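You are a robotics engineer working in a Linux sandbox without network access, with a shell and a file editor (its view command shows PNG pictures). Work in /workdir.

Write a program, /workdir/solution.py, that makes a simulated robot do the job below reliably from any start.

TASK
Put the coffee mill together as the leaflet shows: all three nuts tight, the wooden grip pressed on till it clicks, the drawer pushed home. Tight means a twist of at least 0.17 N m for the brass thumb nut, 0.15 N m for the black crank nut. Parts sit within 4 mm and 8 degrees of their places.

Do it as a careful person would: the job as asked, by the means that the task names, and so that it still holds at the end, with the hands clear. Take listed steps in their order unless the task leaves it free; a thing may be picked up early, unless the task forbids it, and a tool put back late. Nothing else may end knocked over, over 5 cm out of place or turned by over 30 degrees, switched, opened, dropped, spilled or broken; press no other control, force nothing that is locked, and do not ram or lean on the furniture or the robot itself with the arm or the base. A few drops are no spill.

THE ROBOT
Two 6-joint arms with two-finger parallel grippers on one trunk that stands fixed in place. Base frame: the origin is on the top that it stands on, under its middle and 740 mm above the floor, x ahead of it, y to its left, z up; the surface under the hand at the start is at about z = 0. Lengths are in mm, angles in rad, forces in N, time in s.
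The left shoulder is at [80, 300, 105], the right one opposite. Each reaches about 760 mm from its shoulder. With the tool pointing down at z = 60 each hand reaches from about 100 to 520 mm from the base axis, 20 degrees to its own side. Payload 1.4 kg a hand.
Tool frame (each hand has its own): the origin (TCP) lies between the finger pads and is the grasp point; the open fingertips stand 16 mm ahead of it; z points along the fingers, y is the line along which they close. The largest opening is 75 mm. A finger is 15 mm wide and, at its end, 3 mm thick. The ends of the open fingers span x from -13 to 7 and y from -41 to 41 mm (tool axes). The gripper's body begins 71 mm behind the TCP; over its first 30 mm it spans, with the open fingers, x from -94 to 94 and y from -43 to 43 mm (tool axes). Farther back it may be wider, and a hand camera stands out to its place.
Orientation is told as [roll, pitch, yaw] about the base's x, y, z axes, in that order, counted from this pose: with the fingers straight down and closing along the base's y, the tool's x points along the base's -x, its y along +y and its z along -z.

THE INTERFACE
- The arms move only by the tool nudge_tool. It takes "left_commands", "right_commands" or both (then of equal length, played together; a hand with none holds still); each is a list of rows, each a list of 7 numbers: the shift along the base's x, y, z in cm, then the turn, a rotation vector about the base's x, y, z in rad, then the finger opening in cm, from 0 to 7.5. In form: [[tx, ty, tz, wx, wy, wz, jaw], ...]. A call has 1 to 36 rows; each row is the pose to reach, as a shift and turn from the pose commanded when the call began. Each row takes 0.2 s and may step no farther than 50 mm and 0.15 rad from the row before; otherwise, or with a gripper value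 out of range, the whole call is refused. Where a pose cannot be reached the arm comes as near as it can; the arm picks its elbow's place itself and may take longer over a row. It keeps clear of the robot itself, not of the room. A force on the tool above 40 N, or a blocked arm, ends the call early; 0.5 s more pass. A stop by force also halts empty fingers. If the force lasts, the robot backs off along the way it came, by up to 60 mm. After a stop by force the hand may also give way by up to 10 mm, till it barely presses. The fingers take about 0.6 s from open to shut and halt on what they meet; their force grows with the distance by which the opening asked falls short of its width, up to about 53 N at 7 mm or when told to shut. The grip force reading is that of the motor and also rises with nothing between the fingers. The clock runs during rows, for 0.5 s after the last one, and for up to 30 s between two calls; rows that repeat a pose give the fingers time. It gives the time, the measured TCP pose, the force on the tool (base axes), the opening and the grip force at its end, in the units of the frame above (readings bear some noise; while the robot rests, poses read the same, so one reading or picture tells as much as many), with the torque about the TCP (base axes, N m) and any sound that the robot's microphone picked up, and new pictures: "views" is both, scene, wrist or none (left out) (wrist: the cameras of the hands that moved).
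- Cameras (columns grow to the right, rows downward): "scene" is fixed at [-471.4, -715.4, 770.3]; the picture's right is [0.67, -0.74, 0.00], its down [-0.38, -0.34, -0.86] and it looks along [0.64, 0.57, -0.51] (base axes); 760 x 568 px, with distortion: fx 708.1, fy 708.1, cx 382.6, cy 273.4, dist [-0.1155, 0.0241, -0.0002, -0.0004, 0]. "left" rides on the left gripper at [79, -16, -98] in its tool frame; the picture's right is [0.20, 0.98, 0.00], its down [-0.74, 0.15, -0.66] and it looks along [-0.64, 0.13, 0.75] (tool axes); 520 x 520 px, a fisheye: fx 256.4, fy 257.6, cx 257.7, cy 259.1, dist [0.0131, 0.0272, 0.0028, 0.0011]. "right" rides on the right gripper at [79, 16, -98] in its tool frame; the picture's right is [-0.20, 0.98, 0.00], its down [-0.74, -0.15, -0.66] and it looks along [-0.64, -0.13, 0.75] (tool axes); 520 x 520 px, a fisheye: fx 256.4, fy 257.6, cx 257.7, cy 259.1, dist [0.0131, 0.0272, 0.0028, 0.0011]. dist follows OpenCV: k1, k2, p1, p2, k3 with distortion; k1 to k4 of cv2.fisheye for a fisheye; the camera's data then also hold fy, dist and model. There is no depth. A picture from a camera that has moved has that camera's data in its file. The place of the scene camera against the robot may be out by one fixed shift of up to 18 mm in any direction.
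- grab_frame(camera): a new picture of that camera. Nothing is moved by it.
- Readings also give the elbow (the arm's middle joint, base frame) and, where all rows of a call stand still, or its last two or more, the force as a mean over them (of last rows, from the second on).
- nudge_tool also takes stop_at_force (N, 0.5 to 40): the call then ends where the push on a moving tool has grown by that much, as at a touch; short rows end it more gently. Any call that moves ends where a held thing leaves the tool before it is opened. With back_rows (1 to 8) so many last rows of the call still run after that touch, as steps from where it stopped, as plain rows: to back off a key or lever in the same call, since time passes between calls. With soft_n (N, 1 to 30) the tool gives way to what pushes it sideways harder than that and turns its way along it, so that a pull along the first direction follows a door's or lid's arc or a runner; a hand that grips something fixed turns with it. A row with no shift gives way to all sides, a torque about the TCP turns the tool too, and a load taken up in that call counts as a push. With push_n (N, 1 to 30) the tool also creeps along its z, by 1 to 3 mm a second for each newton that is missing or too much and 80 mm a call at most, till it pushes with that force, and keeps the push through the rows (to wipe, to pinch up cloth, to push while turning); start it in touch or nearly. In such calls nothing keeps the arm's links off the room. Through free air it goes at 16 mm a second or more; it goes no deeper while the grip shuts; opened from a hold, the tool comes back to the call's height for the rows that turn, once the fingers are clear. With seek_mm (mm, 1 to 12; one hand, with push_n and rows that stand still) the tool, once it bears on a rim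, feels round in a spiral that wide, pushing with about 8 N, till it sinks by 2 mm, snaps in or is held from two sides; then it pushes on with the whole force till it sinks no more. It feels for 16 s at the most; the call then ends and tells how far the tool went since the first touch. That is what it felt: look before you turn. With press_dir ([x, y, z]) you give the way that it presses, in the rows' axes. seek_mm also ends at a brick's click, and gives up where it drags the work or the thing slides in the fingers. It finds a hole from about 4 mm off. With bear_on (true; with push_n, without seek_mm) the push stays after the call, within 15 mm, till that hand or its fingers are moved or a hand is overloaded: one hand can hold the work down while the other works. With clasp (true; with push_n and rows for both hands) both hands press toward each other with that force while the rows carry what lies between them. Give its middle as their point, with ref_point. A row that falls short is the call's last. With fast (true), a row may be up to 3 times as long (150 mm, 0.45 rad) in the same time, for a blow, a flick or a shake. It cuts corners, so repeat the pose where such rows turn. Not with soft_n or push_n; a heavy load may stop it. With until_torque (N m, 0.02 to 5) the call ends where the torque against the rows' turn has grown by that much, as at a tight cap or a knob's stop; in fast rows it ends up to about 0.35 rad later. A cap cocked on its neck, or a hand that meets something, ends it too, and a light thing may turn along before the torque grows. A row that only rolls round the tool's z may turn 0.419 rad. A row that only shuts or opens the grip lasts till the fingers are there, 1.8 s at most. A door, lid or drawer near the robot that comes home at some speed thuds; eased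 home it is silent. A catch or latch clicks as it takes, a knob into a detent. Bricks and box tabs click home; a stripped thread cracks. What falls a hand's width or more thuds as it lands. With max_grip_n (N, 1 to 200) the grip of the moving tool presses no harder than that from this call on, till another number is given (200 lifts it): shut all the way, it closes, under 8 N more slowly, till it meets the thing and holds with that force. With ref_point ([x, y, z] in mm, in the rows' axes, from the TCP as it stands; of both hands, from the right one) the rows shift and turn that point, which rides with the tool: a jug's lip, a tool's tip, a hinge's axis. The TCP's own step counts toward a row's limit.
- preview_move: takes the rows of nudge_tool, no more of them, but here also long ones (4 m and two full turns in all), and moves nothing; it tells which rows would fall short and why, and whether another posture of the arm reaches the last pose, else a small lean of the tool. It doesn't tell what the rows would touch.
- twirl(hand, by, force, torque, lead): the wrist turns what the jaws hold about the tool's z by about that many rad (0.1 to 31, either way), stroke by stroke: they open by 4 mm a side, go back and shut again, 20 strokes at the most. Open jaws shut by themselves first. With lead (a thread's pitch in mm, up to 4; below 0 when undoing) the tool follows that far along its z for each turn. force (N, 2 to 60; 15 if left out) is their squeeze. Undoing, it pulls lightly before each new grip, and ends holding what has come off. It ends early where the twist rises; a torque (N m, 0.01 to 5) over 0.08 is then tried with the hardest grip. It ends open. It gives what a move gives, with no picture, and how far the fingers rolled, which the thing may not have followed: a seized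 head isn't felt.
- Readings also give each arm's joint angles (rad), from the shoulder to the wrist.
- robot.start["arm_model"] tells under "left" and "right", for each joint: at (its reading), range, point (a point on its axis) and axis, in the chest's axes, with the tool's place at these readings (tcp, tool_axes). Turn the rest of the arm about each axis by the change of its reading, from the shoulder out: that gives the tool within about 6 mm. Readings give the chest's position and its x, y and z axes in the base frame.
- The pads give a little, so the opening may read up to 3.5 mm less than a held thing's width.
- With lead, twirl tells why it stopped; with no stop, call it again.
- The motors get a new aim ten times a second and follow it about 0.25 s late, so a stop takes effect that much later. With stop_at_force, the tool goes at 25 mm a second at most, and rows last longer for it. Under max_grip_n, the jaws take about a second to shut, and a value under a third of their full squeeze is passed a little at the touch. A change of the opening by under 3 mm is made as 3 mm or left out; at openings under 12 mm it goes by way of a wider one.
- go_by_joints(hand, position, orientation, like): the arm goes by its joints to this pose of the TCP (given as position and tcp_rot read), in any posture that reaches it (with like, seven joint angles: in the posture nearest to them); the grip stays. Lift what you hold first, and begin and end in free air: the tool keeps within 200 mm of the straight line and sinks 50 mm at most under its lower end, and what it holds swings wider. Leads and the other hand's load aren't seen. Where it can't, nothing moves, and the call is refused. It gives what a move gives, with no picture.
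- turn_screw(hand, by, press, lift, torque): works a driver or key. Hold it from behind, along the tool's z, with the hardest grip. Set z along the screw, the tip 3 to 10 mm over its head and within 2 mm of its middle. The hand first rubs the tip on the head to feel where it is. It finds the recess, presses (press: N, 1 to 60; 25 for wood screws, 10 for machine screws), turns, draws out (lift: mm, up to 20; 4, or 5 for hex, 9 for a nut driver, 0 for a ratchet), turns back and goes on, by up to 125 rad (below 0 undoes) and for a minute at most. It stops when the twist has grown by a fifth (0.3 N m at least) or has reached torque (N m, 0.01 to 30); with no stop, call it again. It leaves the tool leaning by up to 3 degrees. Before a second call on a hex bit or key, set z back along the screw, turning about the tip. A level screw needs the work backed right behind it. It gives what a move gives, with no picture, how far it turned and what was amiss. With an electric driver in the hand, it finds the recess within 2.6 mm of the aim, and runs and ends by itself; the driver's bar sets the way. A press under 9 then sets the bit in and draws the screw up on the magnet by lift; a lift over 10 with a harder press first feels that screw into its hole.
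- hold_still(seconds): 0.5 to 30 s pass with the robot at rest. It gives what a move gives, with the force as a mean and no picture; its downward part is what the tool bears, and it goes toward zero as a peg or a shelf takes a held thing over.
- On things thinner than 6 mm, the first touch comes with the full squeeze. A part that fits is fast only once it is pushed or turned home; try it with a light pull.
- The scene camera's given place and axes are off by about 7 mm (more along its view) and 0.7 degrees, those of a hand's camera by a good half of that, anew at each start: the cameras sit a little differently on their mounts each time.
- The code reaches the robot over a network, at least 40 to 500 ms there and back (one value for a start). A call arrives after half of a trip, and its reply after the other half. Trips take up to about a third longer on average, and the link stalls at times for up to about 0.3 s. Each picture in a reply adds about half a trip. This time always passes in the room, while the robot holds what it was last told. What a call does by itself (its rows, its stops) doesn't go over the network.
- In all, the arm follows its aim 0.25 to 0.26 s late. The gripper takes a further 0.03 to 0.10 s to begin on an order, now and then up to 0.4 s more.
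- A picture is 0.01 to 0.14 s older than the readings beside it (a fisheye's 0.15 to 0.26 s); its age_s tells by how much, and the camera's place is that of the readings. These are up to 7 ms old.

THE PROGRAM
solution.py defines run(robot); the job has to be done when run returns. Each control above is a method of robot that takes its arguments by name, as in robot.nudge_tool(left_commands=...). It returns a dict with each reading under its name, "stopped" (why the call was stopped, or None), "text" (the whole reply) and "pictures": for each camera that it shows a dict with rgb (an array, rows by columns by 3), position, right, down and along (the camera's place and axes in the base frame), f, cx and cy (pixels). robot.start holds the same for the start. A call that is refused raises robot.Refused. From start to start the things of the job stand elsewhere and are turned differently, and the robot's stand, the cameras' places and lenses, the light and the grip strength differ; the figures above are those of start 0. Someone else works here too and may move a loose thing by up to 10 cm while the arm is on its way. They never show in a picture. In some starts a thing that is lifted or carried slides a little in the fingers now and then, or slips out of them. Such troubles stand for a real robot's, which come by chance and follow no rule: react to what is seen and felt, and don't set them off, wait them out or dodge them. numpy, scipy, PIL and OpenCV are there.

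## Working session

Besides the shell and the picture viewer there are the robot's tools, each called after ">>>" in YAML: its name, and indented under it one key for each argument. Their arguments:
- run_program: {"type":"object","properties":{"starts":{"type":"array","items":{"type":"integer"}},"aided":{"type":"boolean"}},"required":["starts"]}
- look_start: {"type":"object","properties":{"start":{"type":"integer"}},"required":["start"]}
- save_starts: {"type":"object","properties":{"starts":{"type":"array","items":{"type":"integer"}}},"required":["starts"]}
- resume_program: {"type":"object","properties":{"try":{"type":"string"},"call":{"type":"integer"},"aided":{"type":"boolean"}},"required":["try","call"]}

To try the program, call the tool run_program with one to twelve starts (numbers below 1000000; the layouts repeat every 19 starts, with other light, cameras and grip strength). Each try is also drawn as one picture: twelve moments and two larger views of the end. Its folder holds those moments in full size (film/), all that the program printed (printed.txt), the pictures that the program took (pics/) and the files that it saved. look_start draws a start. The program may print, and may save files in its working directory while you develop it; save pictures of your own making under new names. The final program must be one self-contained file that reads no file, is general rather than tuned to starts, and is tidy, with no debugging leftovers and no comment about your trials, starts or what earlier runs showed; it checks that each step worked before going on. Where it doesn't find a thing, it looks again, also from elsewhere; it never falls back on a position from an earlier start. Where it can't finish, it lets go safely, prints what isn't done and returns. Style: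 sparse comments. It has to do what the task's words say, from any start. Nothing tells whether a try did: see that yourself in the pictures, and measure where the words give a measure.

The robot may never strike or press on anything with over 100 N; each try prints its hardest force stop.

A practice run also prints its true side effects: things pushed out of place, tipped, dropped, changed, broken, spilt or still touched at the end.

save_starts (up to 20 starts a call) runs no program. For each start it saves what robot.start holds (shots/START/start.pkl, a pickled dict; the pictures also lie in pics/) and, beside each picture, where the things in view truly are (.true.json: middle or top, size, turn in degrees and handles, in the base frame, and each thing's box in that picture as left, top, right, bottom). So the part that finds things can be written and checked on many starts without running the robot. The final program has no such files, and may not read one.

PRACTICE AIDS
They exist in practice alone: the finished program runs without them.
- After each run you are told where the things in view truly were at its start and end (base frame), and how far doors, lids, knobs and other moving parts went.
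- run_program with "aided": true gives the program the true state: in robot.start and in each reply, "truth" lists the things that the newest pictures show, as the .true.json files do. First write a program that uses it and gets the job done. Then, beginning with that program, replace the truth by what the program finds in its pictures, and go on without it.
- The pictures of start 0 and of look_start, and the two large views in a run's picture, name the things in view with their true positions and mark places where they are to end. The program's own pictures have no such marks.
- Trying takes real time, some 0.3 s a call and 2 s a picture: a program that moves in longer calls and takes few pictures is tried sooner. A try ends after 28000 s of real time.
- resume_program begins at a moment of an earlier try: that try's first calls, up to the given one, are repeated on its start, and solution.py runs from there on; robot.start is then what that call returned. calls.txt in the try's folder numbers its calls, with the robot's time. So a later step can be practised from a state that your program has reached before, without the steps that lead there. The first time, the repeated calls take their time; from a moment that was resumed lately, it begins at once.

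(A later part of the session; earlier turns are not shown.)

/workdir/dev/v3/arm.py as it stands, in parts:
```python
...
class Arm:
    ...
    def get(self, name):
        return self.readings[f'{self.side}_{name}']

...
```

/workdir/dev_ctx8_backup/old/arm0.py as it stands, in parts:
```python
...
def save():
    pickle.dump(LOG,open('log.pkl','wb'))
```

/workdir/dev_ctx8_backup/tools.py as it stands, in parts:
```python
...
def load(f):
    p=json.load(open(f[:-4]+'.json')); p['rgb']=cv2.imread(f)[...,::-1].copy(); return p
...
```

View /workdir/runs/063_start222/film.png

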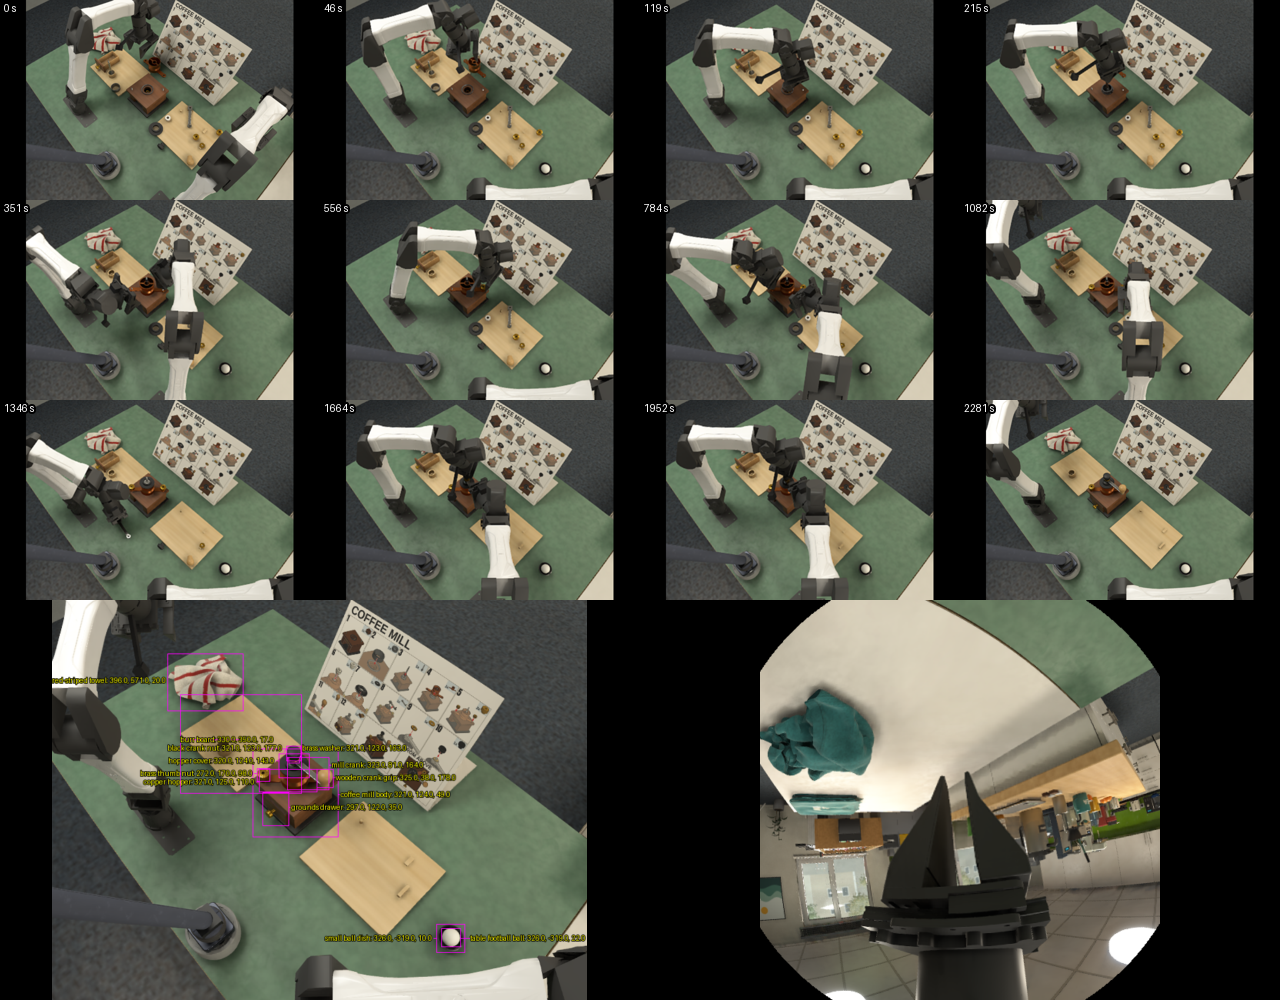

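View /workdir/runs/063_start223/film.png

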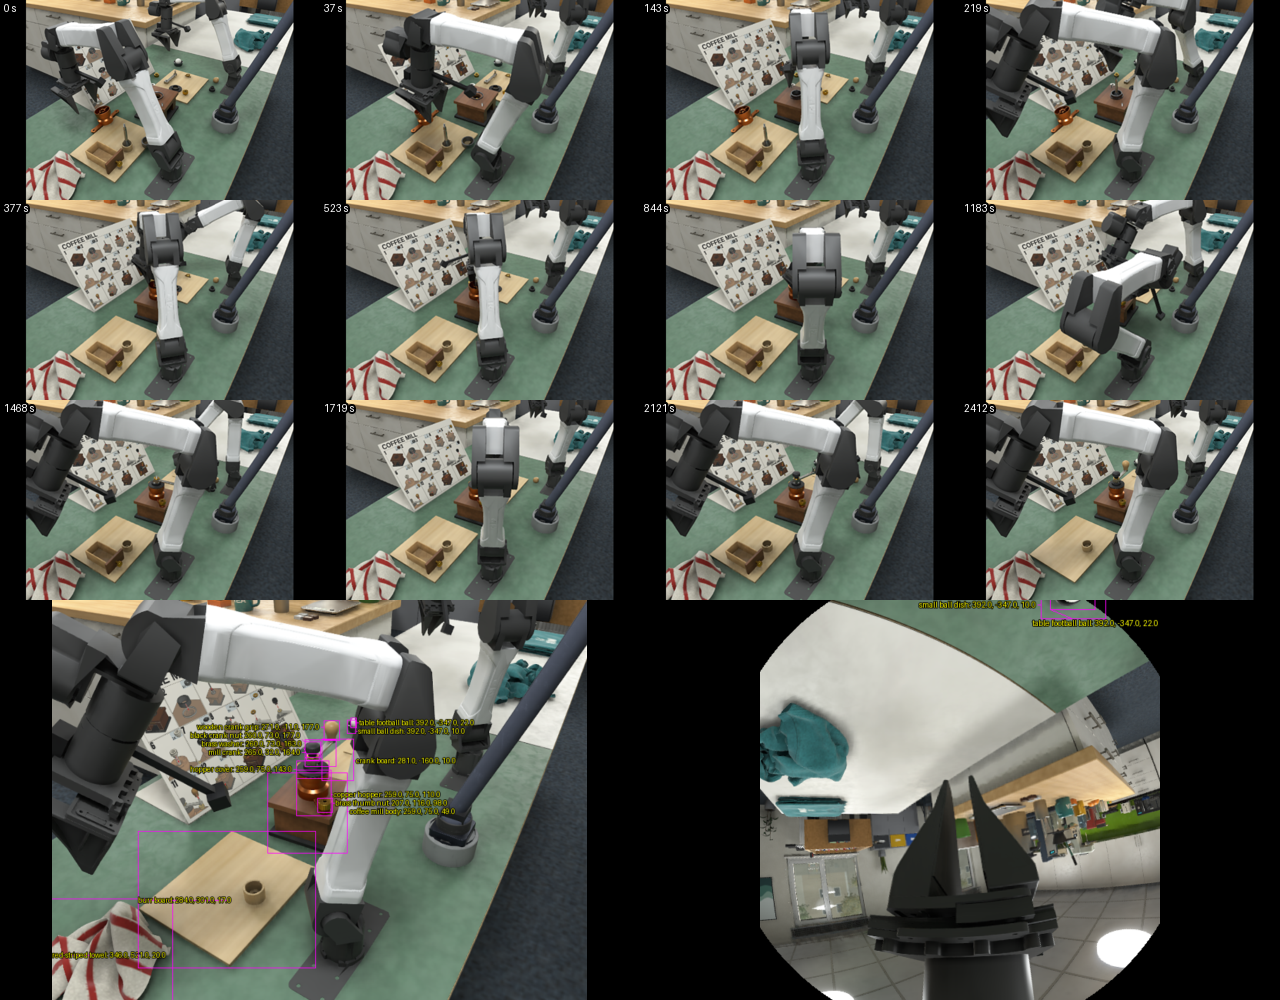

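```bash
cd /workdir/dev; cat > /tmp/pick.py <<'E'
import json, glob, sys, numpy as np, cv2
from PIL import Image
jobs = {222: ((321,124),(272,170)), 223: ((259,75),(207,116))}
tiles = []
for s,(c,n) in jobs.items():
    other = np.r_[2*np.array(c)-np.array(n), 98.]
    seen = np.r_[n, 98.]
    files = sorted(glob.glob(f'/workdir/runs/063_start{s}/pics/*.json'))
    rows = []
    for f in files[len(files)*2//3:]:
        d = json.load(open(f))
        if not rows: print({k: (v if not isinstance(v, list) or len(v) < 6 else '...') for k, v in d.items()})
        P = np.array(d['position']); R = np.array([d['right'], d['down'], d['along']])
        L = R @ (other - P); th = np.arctan2(np.hypot(*L[:2]), L[2])
        uv = np.array([d['cx'], d['cy']]) + d['f'] * th * L[:2] / np.hypot(*L[:2])
        side = (P[:2] - c) @ (other[:2] - c) / 67
        rows.append((np.linalg.norm(L), th, side, uv, f))
    good = [r for r in rows if r[1] < 0.8 and r[2] > 10]
    good = good[::max(len(good)//4, 1)][-4:]
    for far, th, side, uv, f in good:
        print(s, f[-14:], round(far), round(th, 2), round(side), uv.round())
        im = np.array(Image.open(f[:-5] + '.png').convert('RGB'))
        crop = cv2.getRectSubPix(im, (180, 180), tuple(map(float, uv)))
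        tiles.append(cv2.resize(crop, (360, 360), interpolation=cv2.INTER_CUBIC))
    tiles += [np.zeros((360, 360, 3), np.uint8)] * (4 - len(good))
Image.fromarray(np.vstack([np.hstack(tiles[:4]), np.hstack(tiles[4:])])).save('/tmp/a.png')
E
python /tmp/pick.py
```

```text
{'position': [204.6, 136.4, 233.5], 'right': [0.0116, 0.9974, -0.0708], 'down': [0.3597, 0.0619, 0.931], 'along': [0.933, -0.0363, -0.358], 'f': 256.4, 'cx': 257.7, 'cy': 259.1, 'fy': 257.6, 'dist': [0.0131, 0.0272, 0.0028, 0.0011], 'model': 'fisheye', 'age_s': 0.192}
222 482_right.json 187 0.79 144 [198.  67.]
222 498_right.json 207 0.6 99 [177. 129.]
222 616_right.json 259 0.42 59 [363. 279.]
222 624_right.json 264 0.4 66 [358. 275.]
{'position': [159.4, -111.5, 151.6], 'right': [0.5075, 0.861, 0.0325], 'down': [0.4675, -0.3068, 0.829], 'along': [0.7238, -0.4055, -0.5583], 'f': 256.4, 'cx': 257.7, 'cy': 259.1, 'fy': 257.6, 'dist': [0.0131, 0.0272, 0.0028, 0.0011], 'model': 'fisheye', 'age_s': 0.25}
223 619_right.json 424 0.45 154 [260. 375.]
223 645_right.json 230 0.55 41 [197. 133.]
223 656_right.json 229 0.55 46 [196. 133.]
223 675_right.json 266 0.27 25 [232. 196.]
```

View /tmp/a.png

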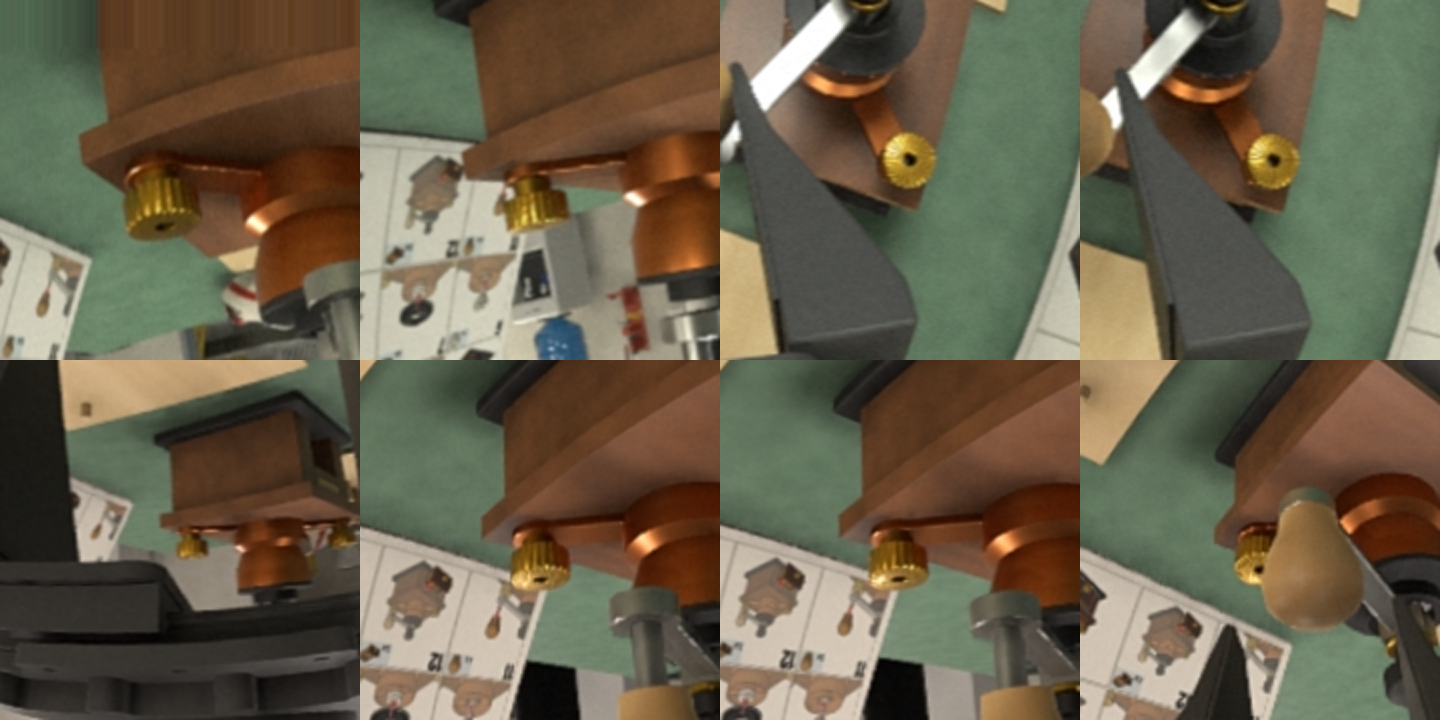

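```bash
cd /workdir/dev; cat > /tmp/pick2.py <<'E'
import json, glob, sys, numpy as np, cv2
from PIL import Image
s, point = 226, np.array([230., 70, 140])
files = sorted(glob.glob(f'/workdir/runs/063_start{s}/pics/*.json'))
rows = []
for f in files:
    d = json.load(open(f))
    if d.get('model') != 'fisheye': continue
    P = np.array(d['position']); R = np.array([d['right'], d['down'], d['along']])
    L = R @ (point - P); th = np.arctan2(np.hypot(*L[:2]), L[2])
    uv = np.array([d['cx'], d['cy']]) + d['f'] * th * L[:2] / np.hypot(*L[:2])
    n = int(f.split('/')[-1][:3])
    if th < 0.7 and np.linalg.norm(L) < 260: rows.append((n, uv, f))
N = int(files[-1].split('/')[-1][:3])
rows = [r for r in rows if 0.45 * N < r[0] < 0.72 * N]
rows = [rows[int(k)] for k in np.linspace(0, len(rows) - 1, 30)]
tiles = []
for n, uv, f in rows:
    im = np.array(Image.open(f[:-5] + '.png').convert('RGB'))
    t = cv2.resize(cv2.getRectSubPix(im, (170, 170), tuple(map(float, uv))), (230, 230), interpolation=cv2.INTER_CUBIC)
    cv2.putText(t, str(n), (3, 16), 0, 0.6, (255, 255, 0), 2); tiles.append(t)
Image.fromarray(np.vstack([np.hstack(tiles[k:k + 6]) for k in range(0, 30, 6)])).save('/tmp/b.png')
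E
python /tmp/pick2.py; python - <<'E'
from PIL import Image
ims=[Image.open(f'/workdir/runs/063_start{s}/film.png').convert('RGB').crop((0,0,1280,600)) for s in (221,224)]
o=Image.new('RGB',(1280,1200)); [o.paste(im,(0,600*k)) for k,im in enumerate(ims)]; o.save('/tmp/c.png')
E
```

```text
(no output)
```

View /tmp/b.png

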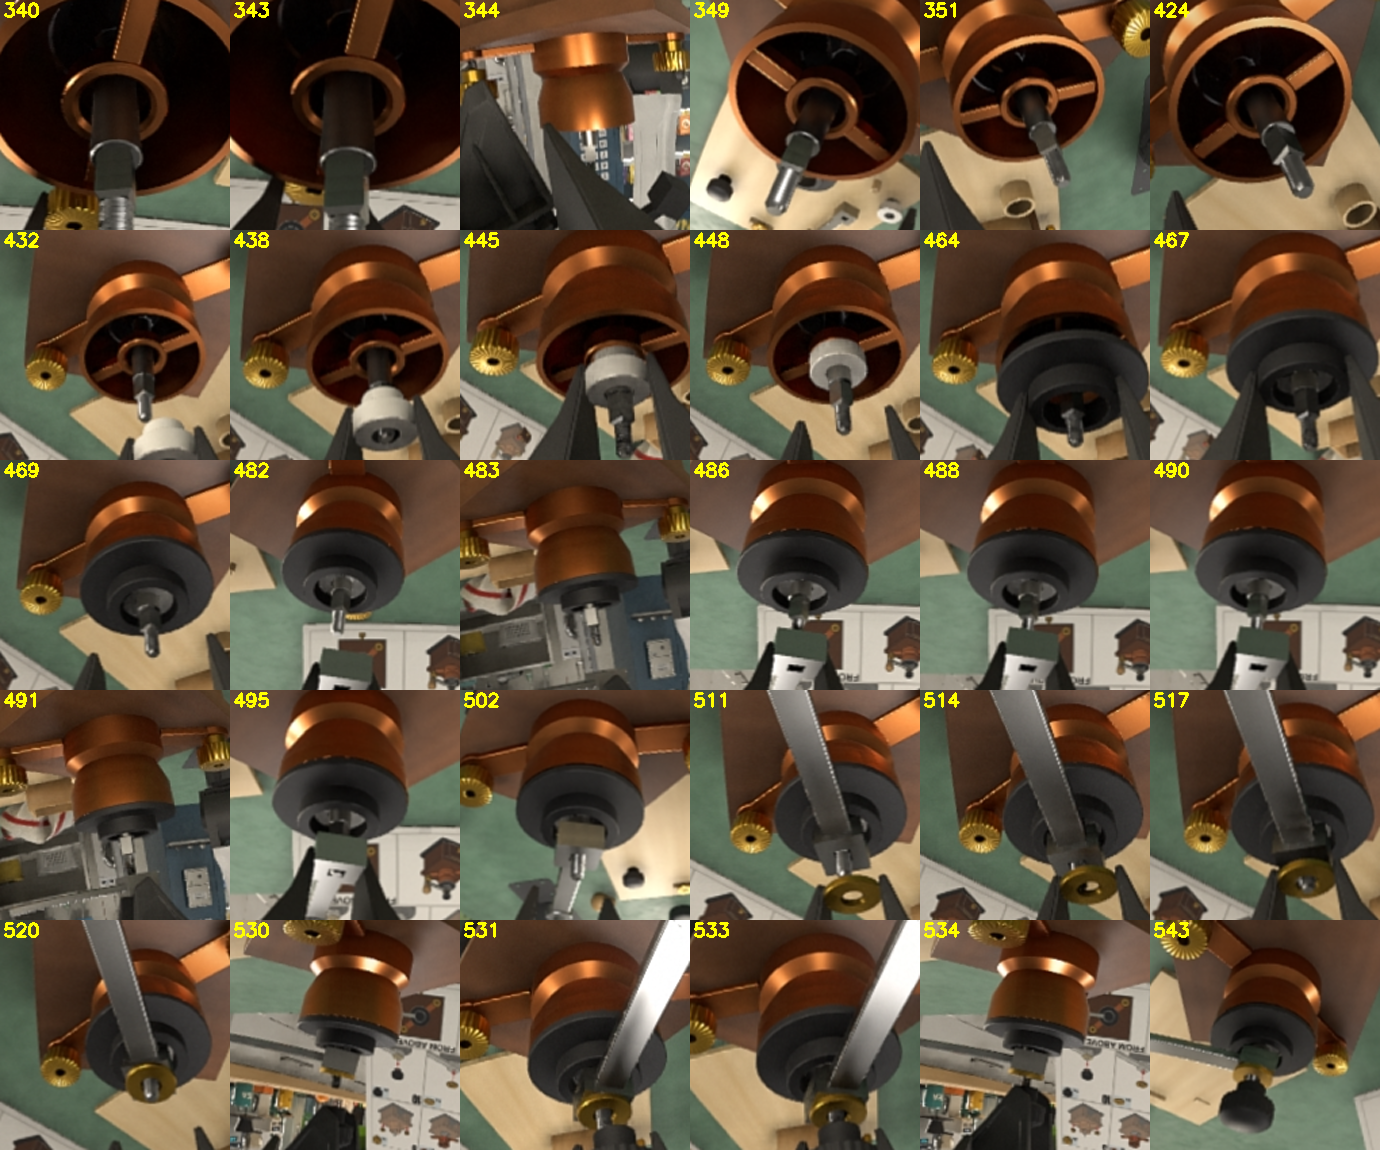

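View /tmp/c.png

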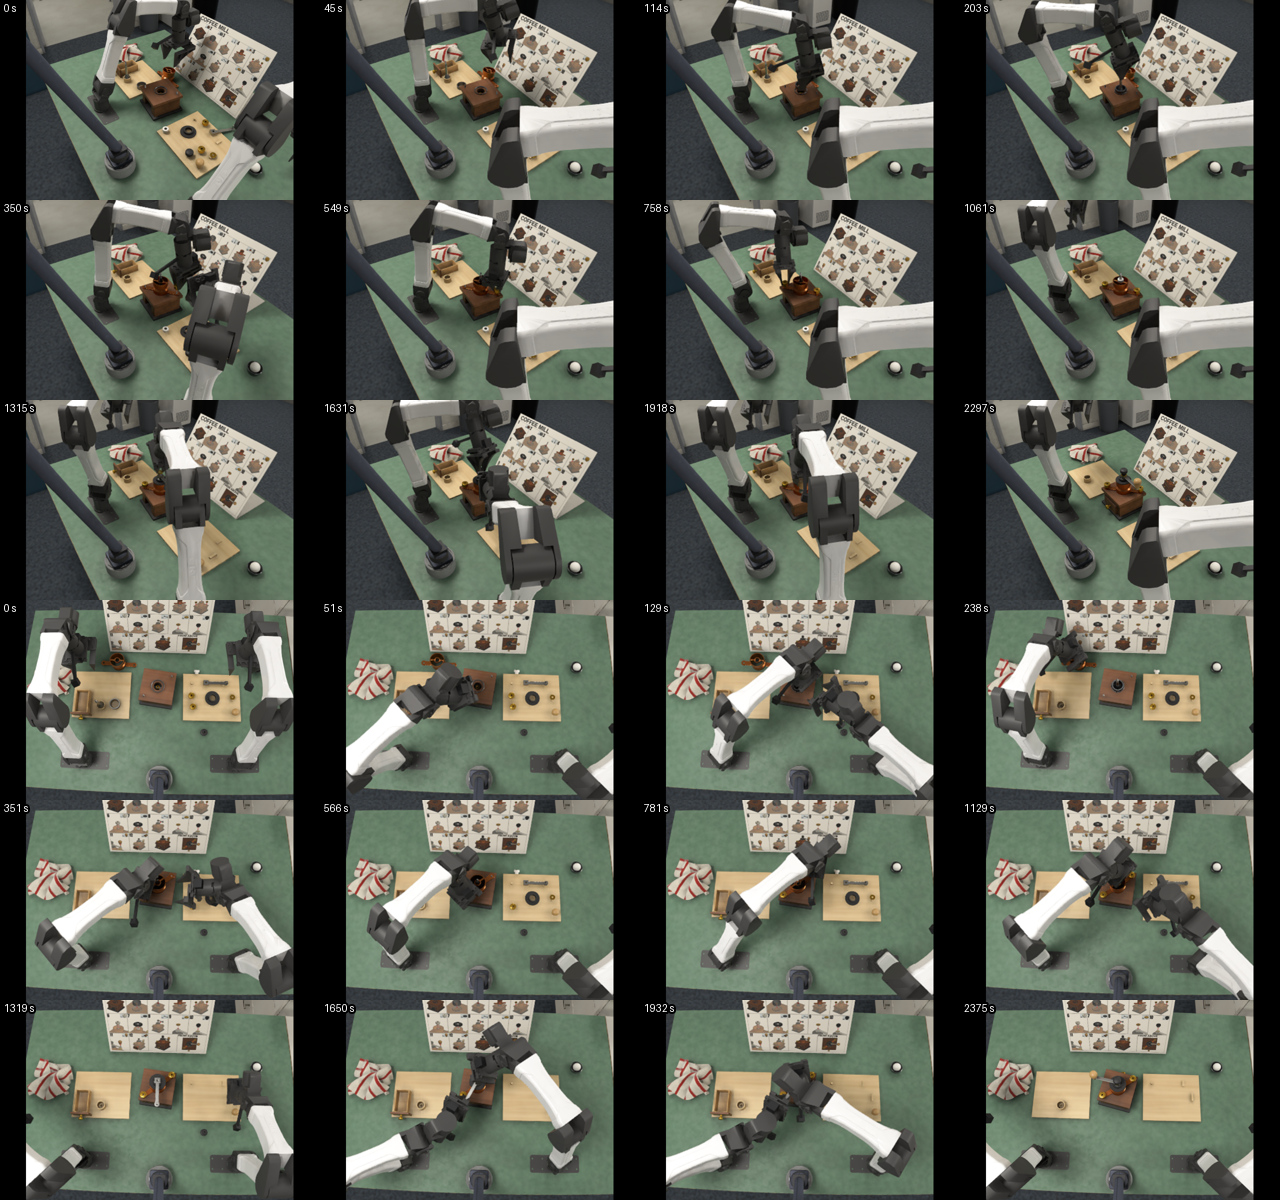

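```bash
cd /workdir; md5sum solution.py runs/063_start22*/solution.py | awk '{print $1}' | sort | uniq -c; grep -n "^import\|^from" solution.py; grep -n "until_torque\|torque=" solution.py
```

```text
     11 29bd660339277b44d9447000b8dc78e9
1:import numpy as np
2:import cv2
3:from collections import Counter, namedtuple
4:from contextlib import suppress
5:from functools import lru_cache
6:from numpy.linalg import inv
7:from scipy.optimize import least_squares
8:from scipy.spatial import ConvexHull
9:from scipy.spatial.transform import Rotation
2505:        arm.swing(centre, -angle, 0.5, push=-2 * UP, until_torque=0.2)
2533:                stop = arm.swing(centre + aside, -min(stroke, 1.1), step=0.028, until_torque=torque - 0.03 * min(self.again, 2))
2535:                stop = arm.swing(centre + aside, -stroke, stroke / 2 / np.pi * PITCH + 0.6, until_torque=0.14)
```

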